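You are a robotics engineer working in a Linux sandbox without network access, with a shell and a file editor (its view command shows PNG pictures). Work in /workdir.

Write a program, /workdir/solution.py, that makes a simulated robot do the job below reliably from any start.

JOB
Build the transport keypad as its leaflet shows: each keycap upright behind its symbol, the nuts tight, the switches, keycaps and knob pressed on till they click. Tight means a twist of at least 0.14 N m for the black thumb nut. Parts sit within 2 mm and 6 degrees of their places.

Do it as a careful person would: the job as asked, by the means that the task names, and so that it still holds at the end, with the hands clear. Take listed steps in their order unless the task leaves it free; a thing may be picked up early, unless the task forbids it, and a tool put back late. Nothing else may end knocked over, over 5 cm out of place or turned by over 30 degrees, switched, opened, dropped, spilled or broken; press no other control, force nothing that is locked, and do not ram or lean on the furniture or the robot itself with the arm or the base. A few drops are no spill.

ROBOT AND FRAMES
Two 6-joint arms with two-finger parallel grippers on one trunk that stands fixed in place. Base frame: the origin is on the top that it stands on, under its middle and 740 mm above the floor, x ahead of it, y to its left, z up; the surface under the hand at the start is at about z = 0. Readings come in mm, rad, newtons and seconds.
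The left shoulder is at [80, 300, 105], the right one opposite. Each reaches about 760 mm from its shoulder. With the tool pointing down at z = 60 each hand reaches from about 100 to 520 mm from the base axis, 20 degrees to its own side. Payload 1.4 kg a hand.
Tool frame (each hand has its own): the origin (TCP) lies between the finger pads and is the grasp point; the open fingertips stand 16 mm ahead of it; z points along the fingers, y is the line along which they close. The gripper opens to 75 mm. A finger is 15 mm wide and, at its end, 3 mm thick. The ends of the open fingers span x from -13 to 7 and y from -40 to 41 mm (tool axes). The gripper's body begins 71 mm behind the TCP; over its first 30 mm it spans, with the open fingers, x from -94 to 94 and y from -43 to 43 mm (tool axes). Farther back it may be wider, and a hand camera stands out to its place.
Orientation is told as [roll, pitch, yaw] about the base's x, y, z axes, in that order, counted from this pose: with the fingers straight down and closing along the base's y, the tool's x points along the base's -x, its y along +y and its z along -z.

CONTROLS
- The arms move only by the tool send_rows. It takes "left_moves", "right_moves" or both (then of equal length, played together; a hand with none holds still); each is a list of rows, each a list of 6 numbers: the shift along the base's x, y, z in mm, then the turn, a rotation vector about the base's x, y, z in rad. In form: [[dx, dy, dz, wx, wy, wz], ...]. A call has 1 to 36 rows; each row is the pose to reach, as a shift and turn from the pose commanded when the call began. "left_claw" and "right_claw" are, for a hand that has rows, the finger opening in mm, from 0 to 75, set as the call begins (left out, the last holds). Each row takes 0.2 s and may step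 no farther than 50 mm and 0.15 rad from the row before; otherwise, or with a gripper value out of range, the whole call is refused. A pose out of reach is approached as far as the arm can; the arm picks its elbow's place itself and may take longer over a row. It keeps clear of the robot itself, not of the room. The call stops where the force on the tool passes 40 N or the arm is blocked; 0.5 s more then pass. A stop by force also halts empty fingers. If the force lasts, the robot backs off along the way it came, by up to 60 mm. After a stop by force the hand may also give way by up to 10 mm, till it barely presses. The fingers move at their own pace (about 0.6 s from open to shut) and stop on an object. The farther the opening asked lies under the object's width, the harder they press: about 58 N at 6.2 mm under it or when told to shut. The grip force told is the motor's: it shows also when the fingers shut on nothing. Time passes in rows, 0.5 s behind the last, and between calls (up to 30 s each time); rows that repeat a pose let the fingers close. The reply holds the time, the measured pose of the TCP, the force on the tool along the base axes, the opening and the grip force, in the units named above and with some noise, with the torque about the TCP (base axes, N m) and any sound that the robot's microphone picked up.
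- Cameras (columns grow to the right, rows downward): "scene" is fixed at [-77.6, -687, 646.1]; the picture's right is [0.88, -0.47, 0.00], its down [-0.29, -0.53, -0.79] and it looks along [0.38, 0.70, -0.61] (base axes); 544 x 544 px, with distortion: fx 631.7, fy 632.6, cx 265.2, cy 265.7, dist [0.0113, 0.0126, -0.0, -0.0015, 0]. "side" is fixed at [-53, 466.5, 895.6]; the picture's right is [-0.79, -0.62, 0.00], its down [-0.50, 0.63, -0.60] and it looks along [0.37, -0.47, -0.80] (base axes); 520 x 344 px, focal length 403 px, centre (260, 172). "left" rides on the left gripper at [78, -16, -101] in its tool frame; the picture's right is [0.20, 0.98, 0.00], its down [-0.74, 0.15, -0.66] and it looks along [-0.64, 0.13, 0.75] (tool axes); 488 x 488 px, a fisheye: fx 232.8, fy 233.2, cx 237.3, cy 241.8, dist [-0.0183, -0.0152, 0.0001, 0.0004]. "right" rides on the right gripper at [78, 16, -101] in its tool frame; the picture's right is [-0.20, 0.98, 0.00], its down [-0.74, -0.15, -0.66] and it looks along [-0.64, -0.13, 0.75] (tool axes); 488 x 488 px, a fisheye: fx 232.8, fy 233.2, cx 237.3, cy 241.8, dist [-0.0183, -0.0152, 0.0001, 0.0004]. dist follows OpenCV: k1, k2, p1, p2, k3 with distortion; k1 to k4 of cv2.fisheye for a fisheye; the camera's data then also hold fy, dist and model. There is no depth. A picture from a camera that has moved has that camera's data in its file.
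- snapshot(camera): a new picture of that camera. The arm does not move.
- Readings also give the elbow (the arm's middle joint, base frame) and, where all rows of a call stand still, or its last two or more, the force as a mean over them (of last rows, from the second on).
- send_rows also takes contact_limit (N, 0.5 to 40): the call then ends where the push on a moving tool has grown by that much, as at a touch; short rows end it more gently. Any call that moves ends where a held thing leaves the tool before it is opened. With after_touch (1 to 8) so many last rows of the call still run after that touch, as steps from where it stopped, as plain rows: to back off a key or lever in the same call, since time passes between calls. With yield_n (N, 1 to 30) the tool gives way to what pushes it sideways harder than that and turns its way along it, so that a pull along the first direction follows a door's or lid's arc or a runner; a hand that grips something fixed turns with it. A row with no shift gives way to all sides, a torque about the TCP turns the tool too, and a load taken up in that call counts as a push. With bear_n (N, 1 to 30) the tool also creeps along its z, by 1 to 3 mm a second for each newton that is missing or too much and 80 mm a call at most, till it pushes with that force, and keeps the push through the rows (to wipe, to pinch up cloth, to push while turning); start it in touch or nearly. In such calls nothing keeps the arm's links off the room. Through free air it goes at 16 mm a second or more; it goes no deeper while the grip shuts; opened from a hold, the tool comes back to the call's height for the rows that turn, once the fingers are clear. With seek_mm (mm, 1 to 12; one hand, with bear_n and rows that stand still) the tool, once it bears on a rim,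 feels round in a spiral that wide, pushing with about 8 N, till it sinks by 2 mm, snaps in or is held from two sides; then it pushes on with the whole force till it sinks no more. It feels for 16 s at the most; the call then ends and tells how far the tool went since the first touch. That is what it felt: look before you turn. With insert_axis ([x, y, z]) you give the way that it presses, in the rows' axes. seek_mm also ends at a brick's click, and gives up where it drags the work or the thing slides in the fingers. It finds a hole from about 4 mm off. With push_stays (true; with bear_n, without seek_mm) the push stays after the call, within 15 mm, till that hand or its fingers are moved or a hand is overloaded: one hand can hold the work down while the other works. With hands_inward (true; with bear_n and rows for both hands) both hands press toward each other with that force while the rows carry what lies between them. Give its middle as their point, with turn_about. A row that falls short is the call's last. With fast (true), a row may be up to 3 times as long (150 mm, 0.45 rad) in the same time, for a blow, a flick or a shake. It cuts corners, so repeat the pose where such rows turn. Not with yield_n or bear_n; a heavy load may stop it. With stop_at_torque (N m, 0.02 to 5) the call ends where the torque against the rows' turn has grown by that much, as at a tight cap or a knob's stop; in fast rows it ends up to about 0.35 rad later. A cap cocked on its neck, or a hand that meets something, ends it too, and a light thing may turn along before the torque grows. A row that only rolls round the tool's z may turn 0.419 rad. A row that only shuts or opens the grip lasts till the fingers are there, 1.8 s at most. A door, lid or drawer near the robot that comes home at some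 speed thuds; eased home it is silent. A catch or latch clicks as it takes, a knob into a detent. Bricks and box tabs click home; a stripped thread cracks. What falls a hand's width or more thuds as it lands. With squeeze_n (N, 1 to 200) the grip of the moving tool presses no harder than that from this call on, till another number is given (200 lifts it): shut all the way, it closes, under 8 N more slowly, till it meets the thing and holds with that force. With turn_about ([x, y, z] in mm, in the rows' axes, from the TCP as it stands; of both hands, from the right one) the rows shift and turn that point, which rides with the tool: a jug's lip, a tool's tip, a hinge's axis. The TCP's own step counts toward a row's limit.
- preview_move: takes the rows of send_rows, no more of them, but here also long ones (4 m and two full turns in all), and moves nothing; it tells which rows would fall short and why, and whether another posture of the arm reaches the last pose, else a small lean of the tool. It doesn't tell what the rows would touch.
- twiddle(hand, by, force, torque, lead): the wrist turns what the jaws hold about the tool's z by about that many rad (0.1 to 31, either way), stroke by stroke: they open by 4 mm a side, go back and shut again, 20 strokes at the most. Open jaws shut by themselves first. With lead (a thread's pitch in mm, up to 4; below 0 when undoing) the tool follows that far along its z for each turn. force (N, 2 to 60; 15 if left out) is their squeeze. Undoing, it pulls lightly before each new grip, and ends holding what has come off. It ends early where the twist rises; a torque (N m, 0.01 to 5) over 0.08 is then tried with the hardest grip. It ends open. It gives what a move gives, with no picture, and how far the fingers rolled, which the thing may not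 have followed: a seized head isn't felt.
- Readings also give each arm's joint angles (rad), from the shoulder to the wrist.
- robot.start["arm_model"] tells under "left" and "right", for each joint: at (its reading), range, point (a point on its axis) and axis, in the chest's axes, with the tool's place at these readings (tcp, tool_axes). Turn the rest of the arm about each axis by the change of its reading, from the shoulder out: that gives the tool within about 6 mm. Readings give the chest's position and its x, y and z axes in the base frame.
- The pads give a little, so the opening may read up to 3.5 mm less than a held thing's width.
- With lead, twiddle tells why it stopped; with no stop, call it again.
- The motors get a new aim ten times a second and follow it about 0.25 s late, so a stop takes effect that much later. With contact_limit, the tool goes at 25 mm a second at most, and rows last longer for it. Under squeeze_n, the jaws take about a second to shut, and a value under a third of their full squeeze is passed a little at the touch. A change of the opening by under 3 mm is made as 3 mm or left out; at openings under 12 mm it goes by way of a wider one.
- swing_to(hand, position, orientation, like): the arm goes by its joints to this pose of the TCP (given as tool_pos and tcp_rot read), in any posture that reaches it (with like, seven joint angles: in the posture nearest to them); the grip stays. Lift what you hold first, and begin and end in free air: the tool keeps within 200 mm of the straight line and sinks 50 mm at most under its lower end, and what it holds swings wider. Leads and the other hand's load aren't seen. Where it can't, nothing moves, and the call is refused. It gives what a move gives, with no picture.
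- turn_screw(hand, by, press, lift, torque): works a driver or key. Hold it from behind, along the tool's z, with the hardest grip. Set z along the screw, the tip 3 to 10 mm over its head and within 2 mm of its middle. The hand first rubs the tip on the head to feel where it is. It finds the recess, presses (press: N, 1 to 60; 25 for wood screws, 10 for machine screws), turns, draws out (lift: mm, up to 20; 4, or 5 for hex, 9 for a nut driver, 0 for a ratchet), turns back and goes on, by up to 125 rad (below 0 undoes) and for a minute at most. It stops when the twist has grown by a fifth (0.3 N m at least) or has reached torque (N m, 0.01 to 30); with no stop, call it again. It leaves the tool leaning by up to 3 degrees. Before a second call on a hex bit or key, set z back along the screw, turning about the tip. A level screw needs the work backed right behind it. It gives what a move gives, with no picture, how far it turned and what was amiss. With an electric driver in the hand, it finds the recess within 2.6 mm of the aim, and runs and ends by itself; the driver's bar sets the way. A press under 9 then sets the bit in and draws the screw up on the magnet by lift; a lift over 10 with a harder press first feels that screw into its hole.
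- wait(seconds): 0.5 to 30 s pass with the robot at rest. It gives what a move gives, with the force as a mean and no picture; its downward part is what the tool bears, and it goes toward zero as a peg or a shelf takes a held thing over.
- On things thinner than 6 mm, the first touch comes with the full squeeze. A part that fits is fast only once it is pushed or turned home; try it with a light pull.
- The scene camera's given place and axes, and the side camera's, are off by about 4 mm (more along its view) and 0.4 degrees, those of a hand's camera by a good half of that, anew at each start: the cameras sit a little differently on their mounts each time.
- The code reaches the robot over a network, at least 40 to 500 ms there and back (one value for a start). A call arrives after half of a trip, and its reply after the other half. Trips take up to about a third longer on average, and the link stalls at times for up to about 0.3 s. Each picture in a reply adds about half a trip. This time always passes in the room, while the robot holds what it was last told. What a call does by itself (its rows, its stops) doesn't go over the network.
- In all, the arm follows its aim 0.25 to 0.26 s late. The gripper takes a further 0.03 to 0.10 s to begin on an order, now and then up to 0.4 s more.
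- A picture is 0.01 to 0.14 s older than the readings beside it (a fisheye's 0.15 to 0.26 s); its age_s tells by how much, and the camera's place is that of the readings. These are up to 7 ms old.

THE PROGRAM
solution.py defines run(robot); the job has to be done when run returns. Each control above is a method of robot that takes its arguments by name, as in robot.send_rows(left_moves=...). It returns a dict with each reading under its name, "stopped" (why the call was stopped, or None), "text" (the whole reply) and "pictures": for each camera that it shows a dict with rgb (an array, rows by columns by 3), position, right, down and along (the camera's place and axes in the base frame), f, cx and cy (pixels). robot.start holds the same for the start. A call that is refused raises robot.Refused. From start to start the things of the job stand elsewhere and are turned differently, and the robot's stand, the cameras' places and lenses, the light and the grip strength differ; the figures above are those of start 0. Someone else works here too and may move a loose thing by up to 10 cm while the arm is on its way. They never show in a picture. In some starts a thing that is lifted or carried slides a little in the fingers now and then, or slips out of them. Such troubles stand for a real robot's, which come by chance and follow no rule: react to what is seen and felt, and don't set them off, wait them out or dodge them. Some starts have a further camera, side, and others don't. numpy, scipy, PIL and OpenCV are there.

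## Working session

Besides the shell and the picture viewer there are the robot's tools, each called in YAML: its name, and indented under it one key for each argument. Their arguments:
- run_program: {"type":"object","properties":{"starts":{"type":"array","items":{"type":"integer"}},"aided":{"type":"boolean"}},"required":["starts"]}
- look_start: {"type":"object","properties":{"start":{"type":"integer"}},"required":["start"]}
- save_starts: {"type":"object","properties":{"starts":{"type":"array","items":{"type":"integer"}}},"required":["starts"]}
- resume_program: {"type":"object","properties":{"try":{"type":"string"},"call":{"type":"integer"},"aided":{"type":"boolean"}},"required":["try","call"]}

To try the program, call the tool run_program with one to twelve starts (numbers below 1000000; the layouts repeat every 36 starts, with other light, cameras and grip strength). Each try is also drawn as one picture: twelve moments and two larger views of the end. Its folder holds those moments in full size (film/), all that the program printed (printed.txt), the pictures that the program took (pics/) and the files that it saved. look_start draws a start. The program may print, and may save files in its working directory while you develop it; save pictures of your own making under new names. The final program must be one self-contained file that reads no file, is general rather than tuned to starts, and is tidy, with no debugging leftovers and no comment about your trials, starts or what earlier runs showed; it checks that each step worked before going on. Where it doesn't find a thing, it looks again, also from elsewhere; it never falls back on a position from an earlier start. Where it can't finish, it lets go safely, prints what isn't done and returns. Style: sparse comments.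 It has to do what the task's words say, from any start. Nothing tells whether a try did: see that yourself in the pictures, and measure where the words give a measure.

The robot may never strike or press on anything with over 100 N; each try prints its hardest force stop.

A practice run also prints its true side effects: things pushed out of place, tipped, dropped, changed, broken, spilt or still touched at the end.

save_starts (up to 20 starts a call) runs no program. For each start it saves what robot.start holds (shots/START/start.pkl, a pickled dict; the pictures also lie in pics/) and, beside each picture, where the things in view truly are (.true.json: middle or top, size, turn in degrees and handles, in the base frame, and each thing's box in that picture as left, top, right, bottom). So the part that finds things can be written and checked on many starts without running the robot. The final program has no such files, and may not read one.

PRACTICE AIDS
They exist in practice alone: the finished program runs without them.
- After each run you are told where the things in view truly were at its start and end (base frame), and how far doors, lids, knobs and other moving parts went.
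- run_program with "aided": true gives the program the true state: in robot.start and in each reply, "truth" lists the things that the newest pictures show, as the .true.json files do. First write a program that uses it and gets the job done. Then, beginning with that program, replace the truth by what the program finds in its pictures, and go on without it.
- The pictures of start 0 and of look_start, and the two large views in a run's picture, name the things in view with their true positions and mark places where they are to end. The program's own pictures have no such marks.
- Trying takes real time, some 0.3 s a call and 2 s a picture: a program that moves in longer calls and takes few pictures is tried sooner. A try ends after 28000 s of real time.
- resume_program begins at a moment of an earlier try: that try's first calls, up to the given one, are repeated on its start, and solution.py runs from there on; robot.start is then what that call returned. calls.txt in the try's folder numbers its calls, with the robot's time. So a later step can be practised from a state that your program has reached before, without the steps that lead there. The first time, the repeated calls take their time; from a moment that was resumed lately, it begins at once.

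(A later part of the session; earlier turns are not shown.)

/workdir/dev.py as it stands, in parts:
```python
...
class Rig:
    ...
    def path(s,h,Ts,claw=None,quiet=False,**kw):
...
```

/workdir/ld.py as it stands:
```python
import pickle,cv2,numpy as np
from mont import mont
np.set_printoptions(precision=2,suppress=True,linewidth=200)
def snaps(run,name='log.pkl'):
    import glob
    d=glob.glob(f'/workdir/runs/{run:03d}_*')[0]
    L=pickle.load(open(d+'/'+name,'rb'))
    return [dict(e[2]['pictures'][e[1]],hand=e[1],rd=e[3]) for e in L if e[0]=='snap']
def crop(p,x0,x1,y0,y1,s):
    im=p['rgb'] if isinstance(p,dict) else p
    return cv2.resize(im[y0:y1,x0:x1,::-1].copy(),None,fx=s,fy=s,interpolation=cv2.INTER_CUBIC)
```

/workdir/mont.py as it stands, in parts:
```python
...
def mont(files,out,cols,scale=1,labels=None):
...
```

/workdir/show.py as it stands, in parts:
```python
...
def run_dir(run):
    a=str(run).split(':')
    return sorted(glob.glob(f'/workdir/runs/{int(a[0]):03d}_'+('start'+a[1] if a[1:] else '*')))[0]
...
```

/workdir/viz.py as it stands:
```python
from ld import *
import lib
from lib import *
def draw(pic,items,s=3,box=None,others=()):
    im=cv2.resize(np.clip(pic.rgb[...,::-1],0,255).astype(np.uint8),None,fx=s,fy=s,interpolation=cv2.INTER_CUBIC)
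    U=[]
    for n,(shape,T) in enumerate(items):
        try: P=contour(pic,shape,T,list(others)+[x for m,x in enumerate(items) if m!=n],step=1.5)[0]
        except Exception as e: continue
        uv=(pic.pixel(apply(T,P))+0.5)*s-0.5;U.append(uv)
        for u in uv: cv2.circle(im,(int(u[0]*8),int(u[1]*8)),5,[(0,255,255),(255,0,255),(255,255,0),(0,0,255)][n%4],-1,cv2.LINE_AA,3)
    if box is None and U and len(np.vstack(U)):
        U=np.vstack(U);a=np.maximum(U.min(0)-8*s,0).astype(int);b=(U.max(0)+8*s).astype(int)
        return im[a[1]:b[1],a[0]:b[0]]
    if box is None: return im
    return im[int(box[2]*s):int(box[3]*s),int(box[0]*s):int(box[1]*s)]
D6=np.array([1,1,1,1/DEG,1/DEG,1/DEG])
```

run_program:
  starts: [488,489,490,491,492,493,494,495,496,497,498,499]

```text
start 488: the program ran to its end; ended at 1398 s after 914 calls; force stops 0; side effects: none; picture: runs/032_start488/film.png
truly, at the start (base frame, mm): keypad base middle [317.0, 51.0, 20.0], turned -171.0 degrees; circuit board middle [422.0, 327.0, 29.0], turned 110.0 degrees; switch plate middle [374.0, 318.0, 19.0], turned -90.0 degrees; black thumb nut middle [399.0, -170.0, 15.0], turned -172.0 degrees; black thumb nut middle [400.0, -246.0, 15.0], turned 68.0 degrees; key switch middle [286.0, 401.0, 16.0], turned -90.0 degrees; key switch middle [286.0, 345.0, 16.0], turned -90.0 degrees; key switch middle [291.0, 302.0, 16.0], turned -46.0 degrees; key switch middle [287.0, 233.0, 16.0], turned -90.0 degrees; key switch middle [238.0, 366.0, 16.0], turned -66.0 degrees; key switch middle [226.0, 317.0, 16.0], turned -90.0 degrees; key switch middle [239.0, 260.0, 16.0], turned -13.0 degrees; grey keycap middle [232.0, -245.0, 13.0], turned -161.0 degrees; blue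 keycap middle [313.0, -244.0, 13.0], turned -82.0 degrees; green keycap middle [242.0, -350.0, 13.0], turned 76.0 degrees; white keycap middle [328.0, -355.0, 13.0], turned -82.0 degrees
truly, at the end (base frame, mm): keypad base middle [213.0, -60.0, 20.0], turned -150.0 degrees; circuit board middle [212.0, -61.0, 30.0], turned -149.0 degrees; switch plate middle [212.0, -60.0, 27.0], turned -150.0 degrees; black thumb nut middle [114.0, -118.0, 35.0], turned 79.0 degrees; black thumb nut middle [312.0, -2.0, 35.0], turned 32.0 degrees; key switch middle [287.0, -16.0, 31.0], turned 30.0 degrees; key switch middle [208.0, -63.0, 31.0], turned -150.0 degrees; key switch middle [247.0, -39.0, 31.0], turned 30.0 degrees; key switch middle [267.0, -28.0, 31.0], turned 30.0 degrees; key switch middle [227.0, -51.0, 31.0], turned 31.0 degrees; key switch middle [188.0, -74.0, 31.0], turned -150.0 degrees; key switch middle [168.0, -86.0, 31.0], turned 120.0 degrees; grey keycap middle [287.0, -16.0, 41.0], turned -150.0 degrees; blue keycap middle [267.0, -28.0, 41.0], turned -150.0 degrees; green keycap middle [247.0, -39.0, 40.0], turned -150.0 degrees; white keycap middle [227.0, -51.0, 40.0], turned 30.0 degrees
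the base slipped out; trying again
the base lies otherwise than thought; trying again
the plate slipped out; trying again
the plate slipped out; trying again
the plate slipped out; trying again
The keypad is built.

start 489: the program ran to its end; ended at 1354 s after 881 calls; force stops 0; side effects: none; picture: runs/032_start489/film.png
truly, at the start (base frame, mm): keypad base middle [285.0, -177.0, 20.0], turned -166.0 degrees; circuit board middle [423.0, 174.0, 26.0], turned -135.0 degrees; switch plate middle [325.0, 134.0, 19.0], turned -87.0 degrees; black thumb nut middle [340.0, -363.0, 15.0], turned -19.0 degrees; black thumb nut middle [361.0, -432.0, 15.0], turned -178.0 degrees; key switch middle [234.0, 214.0, 16.0], turned -87.0 degrees; key switch middle [236.0, 158.0, 16.0], turned -87.0 degrees; key switch middle [239.0, 102.0, 16.0], turned -87.0 degrees; key switch middle [234.0, 30.0, 16.0], turned 95.0 degrees; key switch middle [175.0, 184.0, 16.0], turned -87.0 degrees; key switch middle [177.0, 128.0, 16.0], turned -87.0 degrees; key switch middle [180.0, 72.0, 16.0], turned -87.0 degrees; grey keycap middle [195.0, -411.0, 13.0], turned -88.0 degrees; blue keycap middle [266.0, -437.0, 13.0], turned -88.0 degrees; green keycap middle [199.0, -523.0, 13.0], turned -88.0 degrees; white keycap middle [279.0, -532.0, 13.0], turned -81.0 degrees
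truly, at the end (base frame, mm): keypad base middle [244.0, -80.0, 20.0], turned 10.0 degrees; circuit board middle [244.0, -80.0, 30.0], turned 10.0 degrees; switch plate middle [244.0, -80.0, 27.0], turned 10.0 degrees; black thumb nut middle [357.0, -59.0, 35.0], turned 122.0 degrees; black thumb nut middle [130.0, -100.0, 35.0], turned -74.0 degrees; key switch middle [158.0, -95.0, 31.0], turned 10.0 degrees; key switch middle [181.0, -91.0, 31.0], turned 10.0 degrees; key switch middle [226.0, -83.0, 31.0], turned -170.0 degrees; key switch middle [249.0, -79.0, 31.0], turned 100.0 degrees; key switch middle [294.0, -71.0, 31.0], turned 100.0 degrees; key switch middle [271.0, -75.0, 31.0], turned 100.0 degrees; key switch middle [203.0, -87.0, 31.0], turned 10.0 degrees; grey keycap middle [158.0, -95.0, 40.0], turned 10.0 degrees; blue keycap middle [181.0, -91.0, 40.0], turned 10.0 degrees; green keycap middle [203.0, -87.0, 40.0], turned 10.0 degrees; white keycap middle [226.0, -83.0, 40.0], turned -80.0 degrees
the green slipped out; trying again
The keypad is built.

start 490: the program ran to its end; ended at 1260 s after 881 calls; force stops 0; side effects: none; picture: runs/032_start490/film.png
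truly, at the start (base frame, mm): keypad base middle [346.0, 87.0, 20.0], turned -139.0 degrees; circuit board middle [355.0, 500.0, 28.0], turned 96.0 degrees; switch plate middle [378.0, 366.0, 19.0], turned -89.0 degrees; black thumb nut middle [405.0, -125.0, 15.0], turned 174.0 degrees; black thumb nut middle [398.0, -185.0, 15.0], turned 174.0 degrees; key switch middle [288.0, 447.0, 16.0], turned -89.0 degrees; key switch middle [289.0, 391.0, 16.0], turned -89.0 degrees; key switch middle [290.0, 335.0, 16.0], turned -89.0 degrees; key switch middle [292.0, 279.0, 16.0], turned -89.0 degrees; key switch middle [228.0, 418.0, 16.0], turned -89.0 degrees; key switch middle [243.0, 351.0, 16.0], turned 172.0 degrees; key switch middle [250.0, 297.0, 16.0], turned 61.0 degrees; grey keycap middle [237.0, -140.0, 13.0], turned -96.0 degrees; blue keycap middle [304.0, -176.0, 13.0], turned -96.0 degrees; green keycap middle [225.0, -252.0, 13.0], turned -96.0 degrees; white keycap middle [291.0, -287.0, 13.0], turned -96.0 degrees
truly, at the end (base frame, mm): keypad base middle [250.0, 27.0, 20.0], turned -21.0 degrees; circuit board middle [250.0, 28.0, 30.0], turned -21.0 degrees; switch plate middle [251.0, 28.0, 27.0], turned -21.0 degrees; black thumb nut middle [357.0, -13.0, 35.0], turned -176.0 degrees; black thumb nut middle [142.0, 68.0, 35.0], turned 147.0 degrees; key switch middle [169.0, 58.0, 31.0], turned -111.0 degrees; key switch middle [191.0, 50.0, 31.0], turned 159.0 degrees; key switch middle [277.0, 18.0, 31.0], turned 159.0 degrees; key switch middle [212.0, 42.0, 31.0], turned -21.0 degrees; key switch middle [234.0, 34.0, 31.0], turned 159.0 degrees; key switch middle [255.0, 26.0, 31.0], turned 69.0 degrees; key switch middle [298.0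, 10.0, 31.0], turned -21.0 degrees; grey keycap middle [169.0, 58.0, 41.0], turned -21.0 degrees; blue keycap middle [191.0, 50.0, 41.0], turned -20.0 degrees; green keycap middle [212.0, 42.0, 41.0], turned -20.0 degrees; white keycap middle [234.0, 34.0, 41.0], turned -21.0 degrees
the base slipped out; trying again
the board slipped out; trying again
The keypad is built.

start 491: the program ran to its end; ended at 1450 s after 894 calls; force stops 0; side effects: none; picture: runs/032_start491/film.png
truly, at the start (base frame, mm): keypad base middle [220.0, 62.0, 20.0], turned -28.0 degrees; circuit board middle [460.0, 466.0, 26.0], turned 29.0 degrees; switch plate middle [335.0, 387.0, 19.0], turned -89.0 degrees; black thumb nut middle [352.0, -132.0, 15.0], turned -177.0 degrees; black thumb nut middle [356.0, -192.0, 15.0], turned -177.0 degrees; key switch middle [255.0, 452.0, 16.0], turned 138.0 degrees; key switch middle [246.0, 414.0, 16.0], turned -89.0 degrees; key switch middle [247.0, 358.0, 16.0], turned -89.0 degrees; key switch middle [248.0, 302.0, 16.0], turned -89.0 degrees; key switch middle [204.0, 425.0, 16.0], turned 140.0 degrees; key switch middle [187.0, 386.0, 16.0], turned -89.0 degrees; key switch middle [187.0, 330.0, 16.0], turned -89.0 degrees; grey keycap middle [190.0, -175.0, 13.0], turned -87.0 degrees; blue keycap middle [265.0, -215.0, 13.0], turned -163.0 degrees; green keycap middle [196.0, -287.0, 13.0], turned -87.0 degrees; white keycap middle [267.0, -311.0, 13.0], turned -87.0 degrees
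truly, at the end (base frame, mm): keypad base middle [260.0, 30.0, 20.0], turned -30.0 degrees; circuit board middle [260.0, 30.0, 30.0], turned -30.0 degrees; switch plate middle [260.0, 30.0, 27.0], turned -30.0 degrees; black thumb nut middle [359.0, -28.0, 35.0], turned 133.0 degrees; black thumb nut middle [160.0, 87.0, 35.0], turned 26.0 degrees; key switch middle [185.0, 74.0, 31.0], turned 150.0 degrees; key switch middle [205.0, 62.0, 31.0], turned 150.0 degrees; key switch middle [305.0, 5.0, 31.0], turned 150.0 degrees; key switch middle [225.0, 51.0, 31.0], turned 150.0 degrees; key switch middle [245.0, 39.0, 31.0], turned 150.0 degrees; key switch middle [265.0, 28.0, 31.0], turned 150.0 degrees; key switch middle [285.0, 16.0, 31.0], turned 150.0 degrees; grey keycap middle [185.0, 74.0, 40.0], turned -31.0 degrees; blue keycap middle [205.0, 62.0, 40.0], turned -30.0 degrees; green keycap middle [225.0, 51.0, 40.0], turned -30.0 degrees; white keycap middle [245.0, 39.0, 40.0], turned -30.0 degrees
the board slipped out; trying again
The keypad is built.

start 492: the program ran to its end; ended at 1467 s after 950 calls; force stops 0; side effects: none; picture: runs/032_start492/film.png
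truly, at the start (base frame, mm): keypad base middle [287.0, 50.0, 20.0], turned -22.0 degrees; circuit board middle [511.0, 434.0, 24.0], turned -45.0 degrees; switch plate middle [380.0, 389.0, 19.0], turned -90.0 degrees; black thumb nut middle [423.0, -123.0, 15.0], turned 180.0 degrees; black thumb nut middle [423.0, -183.0, 15.0], turned 180.0 degrees; key switch middle [293.0, 473.0, 16.0], turned -90.0 degrees; key switch middle [289.0, 405.0, 16.0], turned -175.0 degrees; key switch middle [292.0, 361.0, 16.0], turned -90.0 degrees; key switch middle [292.0, 305.0, 16.0], turned -90.0 degrees; key switch middle [233.0, 446.0, 16.0], turned -90.0 degrees; key switch middle [232.0, 390.0, 16.0], turned -90.0 degrees; key switch middle [236.0, 324.0, 16.0], turned 23.0 degrees; grey keycap middle [258.0, -157.0, 13.0], turned -90.0 degrees; blue keycap middle [328.0, -185.0, 13.0], turned -90.0 degrees; green keycap middle [274.0, -273.0, 13.0], turned -117.0 degrees; white keycap middle [328.0, -297.0, 13.0], turned -90.0 degrees
truly, at the end (base frame, mm): keypad base middle [251.0, 34.0, 20.0], turned -19.0 degrees; circuit board middle [251.0, 33.0, 30.0], turned -20.0 degrees; switch plate middle [251.0, 34.0, 27.0], turned -19.0 degrees; black thumb nut middle [359.0, -4.0, 35.0], turned 12.0 degrees; black thumb nut middle [142.0, 72.0, 35.0], turned 122.0 degrees; key switch middle [169.0, 63.0, 31.0], turned -109.0 degrees; key switch middle [191.0, 55.0, 31.0], turned 70.0 degrees; key switch middle [278.0, 25.0, 31.0], turned 160.0 degrees; key switch middle [213.0, 48.0, 31.0], turned 160.0 degrees; key switch middle [234.0, 40.0, 31.0], turned 160.0 degrees; key switch middle [256.0, 32.0, 31.0], turned 160.0 degrees; key switch middle [299.0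, 17.0, 31.0], turned 70.0 degrees; grey keycap middle [169.0, 63.0, 40.0], turned -19.0 degrees; blue keycap middle [191.0, 55.0, 40.0], turned -20.0 degrees; green keycap middle [213.0, 48.0, 40.0], turned -20.0 degrees; white keycap middle [234.0, 40.0, 40.0], turned 160.0 degrees
The keypad is built.

start 493: the program ran to its end; ended at 1292 s after 853 calls; force stops 0; side effects: none; picture: runs/032_start493/film.png
truly, at the start (base frame, mm): keypad base middle [395.0, 69.0, 20.0], turned -60.0 degrees; circuit board middle [433.0, 389.0, 29.0], turned 66.0 degrees; switch plate middle [378.0, 356.0, 19.0], turned -91.0 degrees; black thumb nut middle [396.0, -132.0, 15.0], turned -176.0 degrees; black thumb nut middle [401.0, -192.0, 15.0], turned -176.0 degrees; key switch middle [293.0, 441.0, 16.0], turned -91.0 degrees; key switch middle [291.0, 385.0, 16.0], turned -91.0 degrees; key switch middle [300.0, 321.0, 16.0], turned -31.0 degrees; key switch middle [289.0, 273.0, 16.0], turned -91.0 degrees; key switch middle [232.0, 415.0, 16.0], turned -91.0 degrees; key switch middle [231.0, 359.0, 16.0], turned -91.0 degrees; key switch middle [249.0, 313.0, 16.0], turned 121.0 degrees; grey keycap middle [234.0, -178.0, 13.0], turned -86.0 degrees; blue keycap middle [301.0, -214.0, 13.0], turned -97.0 degrees; green keycap middle [225.0, -294.0, 13.0], turned 67.0 degrees; white keycap middle [314.0, -297.0, 13.0], turned 115.0 degrees
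truly, at the end (base frame, mm): keypad base middle [251.0, 30.0, 20.0], turned -30.0 degrees; circuit board middle [251.0, 30.0, 30.0], turned -30.0 degrees; switch plate middle [251.0, 30.0, 27.0], turned -30.0 degrees; black thumb nut middle [351.0, -28.0, 35.0], turned 145.0 degrees; key switch middle [176.0, 74.0, 31.0], turned -120.0 degrees; key switch middle [196.0, 62.0, 31.0], turned 149.0 degrees; key switch middle [216.0, 51.0, 31.0], turned -121.0 degrees; key switch middle [236.0, 39.0, 31.0], turned -30.0 degrees; key switch middle [256.0, 27.0, 31.0], turned 149.0 degrees; key switch middle [276.0, 16.0, 31.0], turned 150.0 degrees; key switch middle [295.0, 4.0, 31.0], turned 150.0 degrees; grey keycap middle [176.0, 74.0, 40.0], turned -30.0 degrees; blue keycap middle [196.0, 62.0, 40.0], turned -30.0 degrees; green keycap middle [216.0, 51.0, 40.0], turned -30.0 degrees; white keycap middle [236.0, 39.0, 40.0], turned 150.0 degrees; red keycap middle [256.0, 27.0, 40.0], turned -30.0 degrees
the white is not where it was; trying again
The keypad is built.

start 494: the program ran to its end; ended at 1290 s after 864 calls; force stops 0; side effects: none; picture: runs/032_start494/film.png
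truly, at the start (base frame, mm): keypad base middle [364.0, 35.0, 20.0], turned -176.0 degrees; circuit board middle [504.0, 418.0, 25.0], turned 8.0 degrees; switch plate middle [379.0, 338.0, 19.0], turned -94.0 degrees; black thumb nut middle [399.0, -120.0, 15.0], turned 178.0 degrees; black thumb nut middle [397.0, -180.0, 15.0], turned 178.0 degrees; key switch middle [310.0, 442.0, 16.0], turned 29.0 degrees; key switch middle [292.0, 371.0, 16.0], turned -93.0 degrees; key switch middle [289.0, 315.0, 16.0], turned -93.0 degrees; key switch middle [282.0, 274.0, 16.0], turned 0.0 degrees; key switch middle [234.0, 402.0, 16.0], turned -93.0 degrees; key switch middle [231.0, 346.0, 16.0], turned -93.0 degrees; key switch middle [228.0, 290.0, 16.0], turned -93.0 degrees; grey keycap middle [233.0, -148.0, 13.0], turned -92.0 degrees; blue keycap middle [302.0, -178.0, 13.0], turned -92.0 degrees; green keycap middle [240.0, -245.0, 13.0], turned -104.0 degrees; white keycap middle [294.0, -270.0, 13.0], turned -92.0 degrees
truly, at the end (base frame, mm): keypad base middle [238.0, 44.0, 20.0], turned -30.0 degrees; circuit board middle [238.0, 44.0, 30.0], turned -30.0 degrees; switch plate middle [239.0, 44.0, 27.0], turned -30.0 degrees; black thumb nut middle [338.0, -15.0, 35.0], turned -172.0 degrees; black thumb nut middle [139.0, 102.0, 35.0], turned 163.0 degrees; key switch middle [164.0, 88.0, 31.0], turned -30.0 degrees; key switch middle [184.0, 77.0, 31.0], turned 149.0 degrees; key switch middle [204.0, 65.0, 31.0], turned 149.0 degrees; key switch middle [224.0, 53.0, 31.0], turned 59.0 degrees; key switch middle [244.0, 42.0, 31.0], turned 149.0 degrees; key switch middle [283.0, 18.0, 31.0], turned 149.0 degrees; key switch middle [263.0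, 30.0, 31.0], turned -31.0 degrees; grey keycap middle [164.0, 88.0, 41.0], turned -31.0 degrees; blue keycap middle [184.0, 77.0, 41.0], turned -30.0 degrees; green keycap middle [204.0, 65.0, 40.0], turned -30.0 degrees; white keycap middle [224.0, 53.0, 40.0], turned 149.0 degrees
The keypad is built.

start 495: the program ran to its end; ended at 1259 s after 870 calls; force stops 0; side effects: none; picture: runs/032_start495/film.png
truly, at the start (base frame, mm): keypad base middle [324.0, -175.0, 20.0], turned 176.0 degrees; circuit board middle [415.0, 216.0, 29.0], turned 113.0 degrees; switch plate middle [380.0, 162.0, 19.0], turned -88.0 degrees; black thumb nut middle [395.0, -304.0, 15.0], turned -173.0 degrees; black thumb nut middle [402.0, -363.0, 15.0], turned -173.0 degrees; key switch middle [278.0, 243.0, 16.0], turned 178.0 degrees; key switch middle [291.0, 172.0, 16.0], turned 128.0 degrees; key switch middle [293.0, 131.0, 16.0], turned -88.0 degrees; key switch middle [296.0, 75.0, 16.0], turned -88.0 degrees; key switch middle [230.0, 212.0, 16.0], turned -88.0 degrees; key switch middle [232.0, 156.0, 16.0], turned -88.0 degrees; key switch middle [234.0, 100.0, 16.0], turned -88.0 degrees; grey keycap middle [235.0, -356.0, 13.0], turned -83.0 degrees; blue keycap middle [299.0, -373.0, 13.0], turned -53.0 degrees; green keycap middle [263.0, -462.0, 13.0], turned -25.0 degrees; white keycap middle [320.0, -487.0, 13.0], turned -83.0 degrees
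truly, at the end (base frame, mm): keypad base middle [215.0, -83.0, 20.0], turned 20.0 degrees; circuit board middle [214.0, -82.0, 30.0], turned 20.0 degrees; switch plate middle [214.0, -83.0, 27.0], turned 19.0 degrees; black thumb nut middle [323.0, -44.0, 35.0], turned 43.0 degrees; black thumb nut middle [106.0, -121.0, 35.0], turned -65.0 degrees; key switch middle [262.0, -66.0, 31.0], turned 110.0 degrees; key switch middle [132.0, -112.0, 31.0], turned 109.0 degrees; key switch middle [154.0, -104.0, 31.0], turned 19.0 degrees; key switch middle [175.0, -97.0, 31.0], turned -71.0 degrees; key switch middle [240.0, -74.0, 31.0], turned -160.0 degrees; key switch middle [219.0, -81.0, 31.0], turned 19.0 degrees; key switch middle [197.0, -89.0, 31.0], turned 19.0 degrees; grey keycap middle [132.0, -112.0, 41.0], turned 19.0 degrees; blue keycap middle [154.0, -104.0, 41.0], turned 19.0 degrees; green keycap middle [175.0, -97.0, 41.0], turned 19.0 degrees; white keycap middle [197.0, -89.0, 41.0], turned -71.0 degrees
The keypad is built.

start 496: the program ran to its end; ended at 2481 s after 2083 calls; force stops 0; side effects: none; picture: runs/032_start496/film.png
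truly, at the start (base frame, mm): keypad base middle [330.0, 42.0, 20.0], turned -29.0 degrees; circuit board middle [386.0, 475.0, 29.0], turned -75.0 degrees; switch plate middle [376.0, 373.0, 19.0], turned -89.0 degrees; black thumb nut middle [419.0, -130.0, 15.0], turned 178.0 degrees; black thumb nut middle [417.0, -190.0, 15.0], turned 178.0 degrees; key switch middle [301.0, 446.0, 16.0], turned 5.0 degrees; key switch middle [288.0, 399.0, 16.0], turned -89.0 degrees; key switch middle [289.0, 343.0, 16.0], turned -89.0 degrees; key switch middle [290.0, 287.0, 16.0], turned -89.0 degrees; key switch middle [227.0, 426.0, 16.0], turned -89.0 degrees; key switch middle [228.0, 370.0, 16.0], turned -89.0 degrees; key switch middle [229.0, 314.0, 16.0], turned -89.0 degrees; grey keycap middle [253.0, -159.0, 13.0], turned -92.0 degrees; blue keycap middle [322.0, -190.0, 13.0], turned -92.0 degrees; green keycap middle [250.0, -271.0, 13.0], turned -92.0 degrees; white keycap middle [300.0, -299.0, 13.0], turned 153.0 degrees
truly, at the end (base frame, mm): keypad base middle [251.0, 27.0, 20.0], turned 160.0 degrees; circuit board middle [251.0, 28.0, 30.0], turned 160.0 degrees; switch plate middle [251.0, 28.0, 27.0], turned 160.0 degrees; black thumb nut middle [143.0, 66.0, 35.0], turned 167.0 degrees; black thumb nut middle [359.0, -12.0, 35.0], turned -5.0 degrees; key switch middle [333.0, -1.0, 31.0], turned -20.0 degrees; key switch middle [311.0, 6.0, 31.0], turned 160.0 degrees; key switch middle [268.0, 22.0, 31.0], turned 160.0 degrees; key switch middle [289.0, 14.0, 31.0], turned -20.0 degrees; key switch middle [224.0, 37.0, 31.0], turned 160.0 degrees; key switch middle [246.0, 30.0, 31.0], turned 160.0 degrees; key switch middle [203.0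, 45.0, 31.0], turned 160.0 degrees; grey keycap middle [409.0, -143.0, 16.0], turned 36.0 degrees; blue keycap middle [333.0, -1.0, 40.0], turned 160.0 degrees; green keycap middle [311.0, 6.0, 40.0], turned 160.0 degrees; white keycap middle [268.0, 22.0, 41.0], turned -109.0 degrees
the base slipped out; trying again
the white does not go on; trying again
the grey does not go on; trying again
the grey does not go on; trying again
the grey does not go on; trying again
the grey does not go on; trying again
the grey does not go on; trying again
the grey does not go on; trying again
the grey does not go on; trying again
the grey does not go on; trying again
the grey does not go on; trying again
the grey slipped out; trying again
Stopped: the grey could not be fitted. Not done: grey, knob

start 497: the program ran to its end; ended at 1223 s after 839 calls; force stops 0; side effects: none; picture: runs/032_start497/film.png
truly, at the start (base frame, mm): keypad base middle [260.0, 88.0, 20.0], turned 158.0 degrees; circuit board middle [484.0, 438.0, 24.0], turned -165.0 degrees; switch plate middle [373.0, 385.0, 19.0], turned -78.0 degrees; black thumb nut middle [421.0, -133.0, 15.0], turned 180.0 degrees; black thumb nut middle [411.0, -205.0, 15.0], turned 66.0 degrees; key switch middle [296.0, 477.0, 16.0], turned -157.0 degrees; key switch middle [283.0, 401.0, 16.0], turned -85.0 degrees; key switch middle [288.0, 346.0, 16.0], turned -85.0 degrees; key switch middle [293.0, 290.0, 16.0], turned -85.0 degrees; key switch middle [221.0, 424.0, 16.0], turned -85.0 degrees; key switch middle [226.0, 368.0, 16.0], turned -85.0 degrees; key switch middle [231.0, 312.0, 16.0], turned -85.0 degrees; grey keycap middle [256.0, -167.0, 13.0], turned -90.0 degrees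; blue keycap middle [326.0, -195.0, 13.0], turned -90.0 degrees; green keycap middle [256.0, -279.0, 13.0], turned -90.0 degrees; white keycap middle [326.0, -307.0, 13.0], turned -90.0 degrees
truly, at the end (base frame, mm): keypad base middle [233.0, 33.0, 20.0], turned 149.0 degrees; circuit board middle [233.0, 33.0, 30.0], turned 149.0 degrees; switch plate middle [233.0, 33.0, 27.0], turned 149.0 degrees; black thumb nut middle [135.0, 93.0, 35.0], turned 43.0 degrees; black thumb nut middle [331.0, -26.0, 35.0], turned 14.0 degrees; key switch middle [308.0, -12.0, 31.0], turned 149.0 degrees; key switch middle [288.0, 0.0, 31.0], turned 149.0 degrees; key switch middle [190.0, 60.0, 31.0], turned 148.0 degrees; key switch middle [268.0, 12.0, 31.0], turned -31.0 degrees; key switch middle [249.0, 24.0, 31.0], turned 149.0 degrees; key switch middle [229.0, 36.0, 31.0], turned 149.0 degrees; key switch middle [209.0, 48.0, 31.0], turned -31.0 degrees; grey keycap middle [308.0, -12.0, 40.0], turned 148.0 degrees; blue keycap middle [288.0, 0.0, 40.0], turned 149.0 degrees; green keycap middle [268.0, 12.0, 40.0], turned 149.0 degrees; white keycap middle [249.0, 24.0, 40.0], turned -31.0 degrees
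the knob slipped out; trying again
The keypad is built.

start 498: the program ran to its end; ended at 1680 s after 925 calls; force stops 0; side effects: none; picture: runs/032_start498/film.png
truly, at the start (base frame, mm): keypad base middle [256.0, 24.0, 20.0], turned -6.0 degrees; circuit board middle [483.0, 430.0, 27.0], turned -95.0 degrees; switch plate middle [380.0, 369.0, 19.0], turned -88.0 degrees; black thumb nut middle [406.0, -139.0, 15.0], turned 107.0 degrees; black thumb nut middle [393.0, -216.0, 15.0], turned 131.0 degrees; key switch middle [289.0, 450.0, 16.0], turned -88.0 degrees; key switch middle [289.0, 408.0, 16.0], turned -66.0 degrees; key switch middle [293.0, 338.0, 16.0], turned -88.0 degrees; key switch middle [295.0, 282.0, 16.0], turned -88.0 degrees; key switch middle [246.0, 433.0, 16.0], turned -88.0 degrees; key switch middle [232.0, 364.0, 16.0], turned -88.0 degrees; key switch middle [234.0, 308.0, 16.0], turned -88.0 degrees; grey keycap middle [253.0, -146.0, 13.0], turned -100.0 degrees; blue keycap middle [300.0, -183.0, 13.0], turned 37.0 degrees; green keycap middle [233.0, -256.0, 13.0], turned -100.0 degrees; white keycap middle [287.0, -275.0, 13.0], turned 170.0 degrees
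truly, at the end (base frame, mm): keypad base middle [238.0, 30.0, 20.0], turned 150.0 degrees; circuit board middle [238.0, 29.0, 30.0], turned 150.0 degrees; switch plate middle [239.0, 30.0, 27.0], turned 150.0 degrees; black thumb nut middle [337.0, -28.0, 35.0], turned -67.0 degrees; black thumb nut middle [139.0, 88.0, 35.0], turned 179.0 degrees; key switch middle [314.0, -14.0, 31.0], turned -120.0 degrees; key switch middle [294.0, -2.0, 31.0], turned 150.0 degrees; key switch middle [195.0, 56.0, 31.0], turned 150.0 degrees; key switch middle [274.0, 9.0, 31.0], turned -30.0 degrees; key switch middle [255.0, 21.0, 31.0], turned 150.0 degrees; key switch middle [235.0, 33.0, 31.0], turned 150.0 degrees; key switch middle [215.0, 44.0, 31.0], turned 150.0 degrees; grey keycap middle [314.0, -14.0, 40.0], turned 150.0 degrees; blue keycap middle [294.0, -2.0, 40.0], turned 150.0 degrees; green keycap middle [274.0, 9.0, 40.0], turned 150.0 degrees; white keycap middle [255.0, 21.0, 40.0], turned -120.0 degrees
the base slipped out; trying again
the plate slipped out; trying again
The keypad is built.

start 499: the program ran to its end; ended at 1328 s after 863 calls; force stops 0; side effects: none; picture: runs/032_start499/film.png
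truly, at the start (base frame, mm): keypad base middle [239.0, 92.0, 20.0], turned 140.0 degrees; circuit board middle [416.0, 475.0, 23.0], turned 178.0 degrees; switch plate middle [323.0, 366.0, 19.0], turned -91.0 degrees; black thumb nut middle [354.0, -118.0, 15.0], turned -175.0 degrees; black thumb nut middle [377.0, -175.0, 15.0], turned -75.0 degrees; key switch middle [237.0, 452.0, 16.0], turned -91.0 degrees; key switch middle [236.0, 396.0, 16.0], turned -91.0 degrees; key switch middle [235.0, 340.0, 16.0], turned -91.0 degrees; key switch middle [233.0, 284.0, 16.0], turned -91.0 degrees; key switch middle [176.0, 425.0, 16.0], turned -91.0 degrees; key switch middle [175.0, 369.0, 16.0], turned -91.0 degrees; key switch middle [174.0, 314.0, 16.0], turned -91.0 degrees; grey keycap middle [193.0, -166.0, 13.0], turned -85.0 degrees; blue keycap middle [265.0, -188.0, 13.0], turned -85.0 degrees; green keycap middle [193.0, -266.0, 13.0], turned -71.0 degrees; white keycap middle [275.0, -299.0, 13.0], turned -85.0 degrees
truly, at the end (base frame, mm): keypad base middle [207.0, 60.0, 20.0], turned 149.0 degrees; circuit board middle [207.0, 59.0, 30.0], turned 149.0 degrees; switch plate middle [206.0, 60.0, 27.0], turned 149.0 degrees; black thumb nut middle [109.0, 120.0, 35.0], turned -115.0 degrees; black thumb nut middle [305.0, 0.0, 35.0], turned 114.0 degrees; key switch middle [281.0, 14.0, 31.0], turned -122.0 degrees; key switch middle [261.0, 26.0, 31.0], turned 148.0 degrees; key switch middle [222.0, 50.0, 31.0], turned -32.0 degrees; key switch middle [241.0, 38.0, 31.0], turned -32.0 degrees; key switch middle [163.0, 86.0, 31.0], turned -121.0 degrees; key switch middle [202.0, 62.0, 31.0], turned 149.0 degrees; key switch middle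 [183.0, 74.0, 31.0], turned 148.0 degrees; grey keycap middle [281.0, 14.0, 41.0], turned 149.0 degrees; blue keycap middle [261.0, 26.0, 41.0], turned 149.0 degrees; green keycap middle [241.0, 38.0, 41.0], turned 149.0 degrees; white keycap middle [222.0, 50.0, 41.0], turned -32.0 degrees
the plate lies otherwise than thought; trying again
the way was blocked; trying again
The keypad is built.
```

```bash
cd /workdir; ls runs/032_start496 runs/032_start496/film; ls runs/032_start496/pics | wc -l; cat endv.py; cat tq.py; sed -n 1,12p runs/032_start496/calls.txt; cat show.py
```

```text
runs/032_start496:
calls.txt
film
film.png
pics
printed.txt
solution.py

runs/032_start496/film:
00_0s.png
01_59s.png
02_135s.png
03_228s.png
04_368s.png
05_563s.png
06_903s.png
07_1118s.png
08_1380s.png
09_1696s.png
10_2085s.png
11_2481s.png
410
# endv.py RUN [START...] : the last near view of each try, laid flat in the base's frame
from show import *
run=sys.argv[1];ims=[];lab=[]
for d in sorted(glob.glob(f'runs/{int(run):03d}_start*')):
    st=d.split('start')[1]
    if sys.argv[2:] and st not in sys.argv[2:]: continue
    V=pickle.load(open(d+'/views.pkl','rb'));n=V[-1]['n']
    v=[x for x in load_views(f'{run}:{st}',[n]) if x['n']==n][-1]
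    B=[T for k,T in v['all'] if k=='base']
    if not B: continue
    x,y=np.meshgrid(np.arange(-140,140,.45),np.arange(50,-62,-.45))
    P=apply(B[0],np.stack([x,y,0*x+42],-1))
    ims.append(v['pic'].sample(v['pic'].pixel(P)).clip(0,255).astype(np.uint8)[...,::-1]);lab.append(st)
mont(ims,'v/a.png',2,labels=lab)
import re,sys,glob
for f in sorted(glob.glob(f'runs/{sys.argv[1]}_*/out.txt')):
    L=open(f).read().split('\n')
    for i,l in enumerate(L):
        if '# stroke True' in l:
            j=i
            while "'n': 200" not in L[j]: j-=1
            R=[re.search(r' y(\S+) t.*Tz (\S+) w (\S+) (\S+)',x) for x in L[j:i]];R=[r for r in R if r]
            print(f[14:17],l.split()[0],'grip',R[-1][4],' '.join('%.0f:%s'%(float(r[1]),r[2][-3:] if r[2][0]!='-' else '-'+r[2][-3:]) for r in R[-7:]))
1 2.3 s send_rows
2 2.4 s snapshot
3 5.9 s send_rows
4 6.0 s snapshot
5 8.6 s send_rows
6 8.7 s snapshot
7 12.2 s send_rows
8 14.4 s send_rows
9 14.5 s snapshot
10 17.2 s send_rows
11 17.3 s snapshot
12 19.9 s send_rows
# show.py RUN[:START] n1 n2 ... : overlays of the fits in the views taken at those calls
from viz import *
import sys,glob
def shape_of(kind):
    if kind in CAPS: return cap_shape(*CAPS[kind])
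    return tray_shape((-70,70) if kind=='rack' else ()) if kind in('rack','tray') else getattr(lib,kind+'_shape')()
def run_dir(run):
    a=str(run).split(':')
    return sorted(glob.glob(f'/workdir/runs/{int(a[0]):03d}_'+('start'+a[1] if a[1:] else '*')))[0]
def load_views(run,only=None):
    V=pickle.load(open(run_dir(run)+'/views.pkl','rb'))
    for v in V:
        p=Picture.__new__(Picture);p.__dict__.update(v['pic']);v['pic']=p
        if only is None or v['n'] in only:
            if 'png' not in v: v['png']=np.fromfile(run_dir(run)+'/pngs.bin',np.uint8,v['at'][1],offset=v['at'][0])
            p.rgb=cv2.imdecode(v['png'],1).astype(np.float32)
    return V
if __name__=='__main__':
    a=sys.argv[1:];s=2;box=(0,488,0,400);cols=2;plain=False
    while a[0][0]=='-':
        o=a.pop(0)
        if o=='-z': s=4;box=(160,320,130,290);cols=3
        if o=='-s': s=1.3;cols=3
        if o=='-p': plain=True
    V={v['n']:v for v in load_views(a[0],[int(n) for n in a[1:]])};ims=[]
    for n in a[1:]:
        v=V[int(n)];kinds=[d[0] for d in v['drawn']]
        ims.append(draw(v['pic'],[] if plain else [(shape_of(d[0]),d[1]) for d in v['drawn']],s,box,[(fingers(v['width'],1.2),inv(v['lens']))]+[(shape_of(k),T) for k,T in v['all'] if k not in kinds]))
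    mont(ims,'/workdir/v/a.png',min(cols,len(ims)),labels=a[1:])
```

View /workdir/runs/032_start496/film.png

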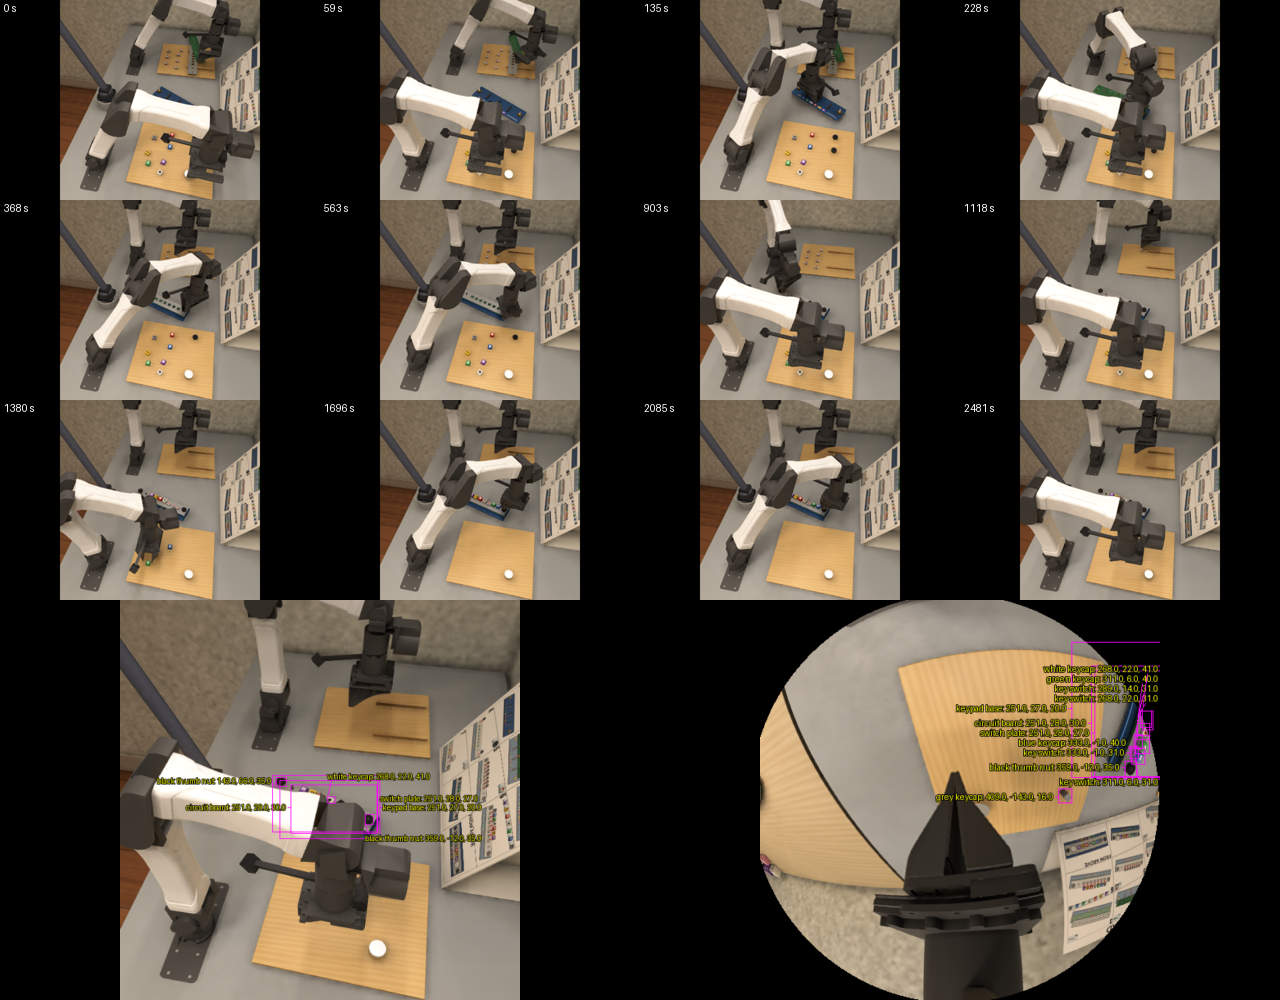

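```bash
cd /workdir && ls runs/032_start496/pics | sed -n '1,6p;200,210p'; awk '$2>1150 && $2<1480 && $4=="snapshot"' runs/032_start496/calls.txt | tr '\n' ';'; grep -c snapshot runs/032_start496/calls.txt; sed -n 1,60p viz.py; uptime; nproc
```

```text
000_left.json
000_left.png
000_right.json
000_right.png
000_scene.json
000_scene.png
1793_right.png
1795_right.json
1795_right.png
1804_right.json
1804_right.png
1837_right.json
1837_right.png
1868_right.json
1868_right.png
1902_right.json
1902_right.png
819 1154.2 s snapshot;821 1156.2 s snapshot;826 1165.5 s snapshot;874 1218.8 s snapshot;885 1228.8 s snapshot;887 1230.3 s snapshot;889 1232.2 s snapshot;898 1244.7 s snapshot;914 1261.5 s snapshot;916 1265.2 s snapshot;918 1267.1 s snapshot;926 1278.7 s snapshot;944 1297.0 s snapshot;946 1304.1 s snapshot;948 1306.0 s snapshot;954 1319.0 s snapshot;972 1336.9 s snapshot;974 1344.1 s snapshot;976 1346.0 s snapshot;982 1358.8 s snapshot;996 1373.7 s snapshot;998 1380.3 s snapshot;1000 1382.2 s snapshot;1005 1392.5 s snapshot;1023 1411.1 s snapshot;1025 1416.7 s snapshot;1027 1418.6 s snapshot;1033 1429.7 s snapshot;1046 1444.1 s snapshot;1048 1450.5 s snapshot;1050 1452.4 s snapshot;1056 1463.5 s snapshot;1058 1466.4 s snapshot;201
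from ld import *
import lib
from lib import *
def draw(pic,items,s=3,box=None,others=()):
    im=cv2.resize(np.clip(pic.rgb[...,::-1],0,255).astype(np.uint8),None,fx=s,fy=s,interpolation=cv2.INTER_CUBIC)
    U=[]
    for n,(shape,T) in enumerate(items):
        try: P=contour(pic,shape,T,list(others)+[x for m,x in enumerate(items) if m!=n],step=1.5)[0]
        except Exception as e: continue
        uv=(pic.pixel(apply(T,P))+0.5)*s-0.5;U.append(uv)
        for u in uv: cv2.circle(im,(int(u[0]*8),int(u[1]*8)),5,[(0,255,255),(255,0,255),(255,255,0),(0,0,255)][n%4],-1,cv2.LINE_AA,3)
    if box is None and U and len(np.vstack(U)):
        U=np.vstack(U);a=np.maximum(U.min(0)-8*s,0).astype(int);b=(U.max(0)+8*s).astype(int)
        return im[a[1]:b[1],a[0]:b[0]]
    if box is None: return im
    return im[int(box[2]*s):int(box[3]*s),int(box[0]*s):int(box[1]*s)]
D6=np.array([1,1,1,1/DEG,1/DEG,1/DEG])
 21:15:06 up 16:53,  0 users,  load average: 0.09, 0.08, 0.09
2
```

```bash
cd /workdir && ls runs/032_start496/pics | grep png | sort -n | sed -n '120,160p' | tr '\n' ' '; cat runs/032_start496/pics/982_right.json; cat > pv.py <<'E'
# pv.py RUN:START n... : the program's own pictures
from show import *
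a=sys.argv[1:];d=run_dir(a[0]);ims=[cv2.resize(cv2.imread(glob.glob(f'{d}/pics/{int(n):03d}_*.png')[0])[:400],None,fx=1.3,fy=1.3,interpolation=cv2.INTER_CUBIC) for n in a[1:]]
mont(ims,'v/a.png',3,labels=a[1:])
E
python3 pv.py 32:496 954 982 996 1005 1023 1033 1046 1056 1058
```

```text
971_right.png 973_right.png 981_right.png 999_right.png 1001_right.png 1004_right.png 1010_right.png 1028_right.png 1030_right.png 1032_right.png 1038_right.png 1052_right.png 1055_right.png 1057_right.png 1062_right.png 1080_right.png 1082_right.png 1084_right.png 1090_right.png 1103_right.png 1105_right.png 1107_right.png 1114_right.png 1116_right.png 1139_right.png 1167_right.png 1201_right.png 1212_right.png 1214_right.png 1216_right.png 1221_right.png 1252_right.png 1281_right.png 1311_right.png 1322_right.png 1324_right.png 1326_right.png 1336_right.png 1365_right.png 1400_right.png 1429_right.png cat: runs/032_start496/pics/982_right.json: No such file or directory
Traceback (most recent call last):
  File "/workdir/pv.py", line 3, in <module>
    a=sys.argv[1:];d=run_dir(a[0]);ims=[cv2.resize(cv2.imread(glob.glob(f'{d}/pics/{int(n):03d}_*.png')[0])[:400],None,fx=1.3,fy=1.3,interpolation=cv2.INTER_CUBIC) for n in a[1:]]
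                                                              ~~~~~~~~~~~~~~~~~~~~~~~~~~~~~~~~~~~~~~~~~^^^
IndexError: list index out of range
```

View /workdir/v/a.png

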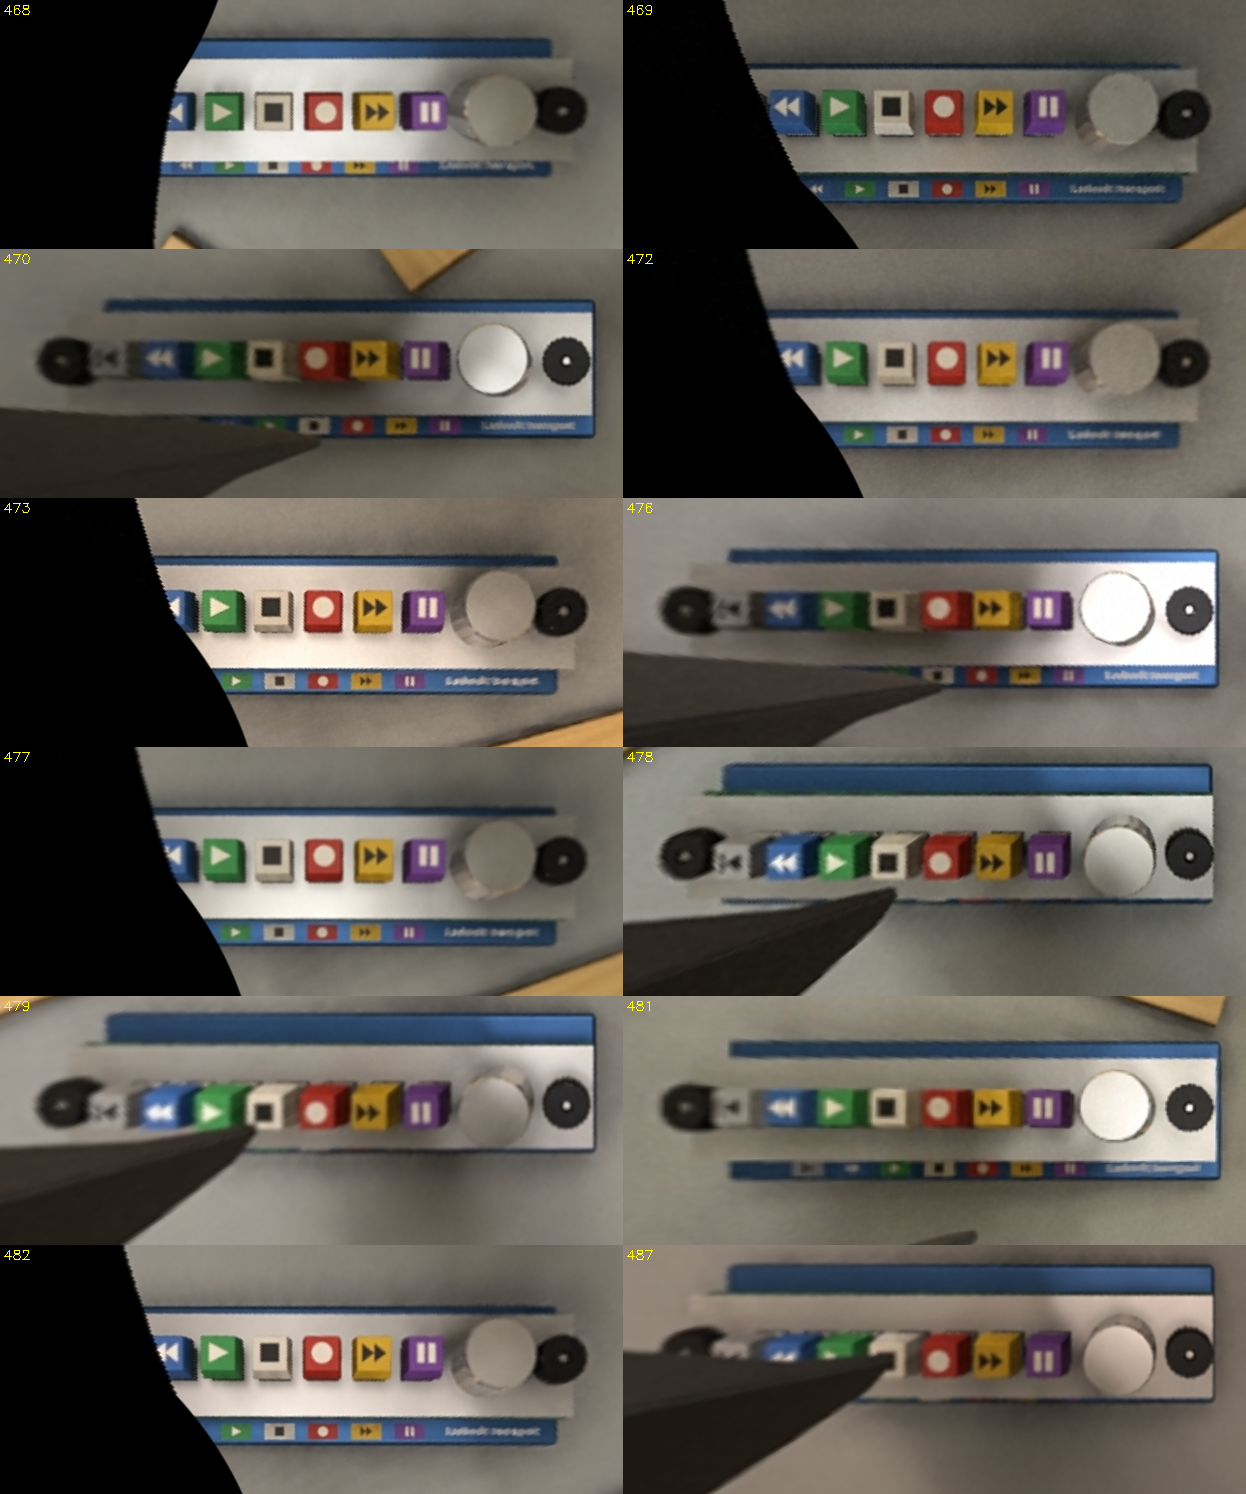

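```bash
cd /workdir && cat > pv.py <<'E'
# pv.py RUN:START n... : the program's own pictures, by call number
from show import *
def pics(d):
    calls=[int(l.split()[0]) for l in open(d+'/calls.txt') if l.split()[-1]=='snapshot']
    fs=sorted((f for f in glob.glob(d+'/pics/*.png') if not os.path.basename(f).startswith('000')),key=lambda f:int(os.path.basename(f).split('_')[0]))
    return dict(zip(calls,fs)),len(calls),len(fs)
if __name__=='__main__':
    a=sys.argv[1:];M,n,m=pics(run_dir(a[0]));print(n,m)
    mont([cv2.resize(cv2.imread(M[int(n)])[:400],None,fx=1.3,fy=1.3,interpolation=cv2.INTER_CUBIC) for n in a[1:]],'v/a.png',3,labels=a[1:])
E
python3 pv.py 32:496 954 982 996 1005 1023 1033 1046 1056 1058; cat runs/032_start496/pics/1062_right.json
```

```text
{"position": [241.1, 45.3, 177.0], "right": [0.5022, 0.8646, -0.0189], "down": [0.6658, -0.3726, 0.6464], "along": [0.5518, -0.3372, -0.7627], "f": 232.8, "cx": 237.3, "cy": 241.8, "fy": 233.2, "dist": [-0.0183, -0.0152, 0.0001, 0.0004], "model": "fisheye", "age_s": 0.204}Traceback (most recent call last):
  File "/workdir/pv.py", line 8, in <module>
    a=sys.argv[1:];M,n,m=pics(run_dir(a[0]));print(n,m)
                         ~~~~^^^^^^^^^^^^^^^
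  File "/workdir/pv.py", line 5, in pics
    fs=sorted((f for f in glob.glob(d+'/pics/*.png') if not os.path.basename(f).startswith('000')),key=lambda f:int(os.path.basename(f).split('_')[0]))
  File "/workdir/pv.py", line 5, in <genexpr>
    fs=sorted((f for f in glob.glob(d+'/pics/*.png') if not os.path.basename(f).startswith('000')),key=lambda f:int(os.path.basename(f).split('_')[0]))
                                                            ^^
NameError: name 'os' is not defined. Did you forget to import 'os'?
```

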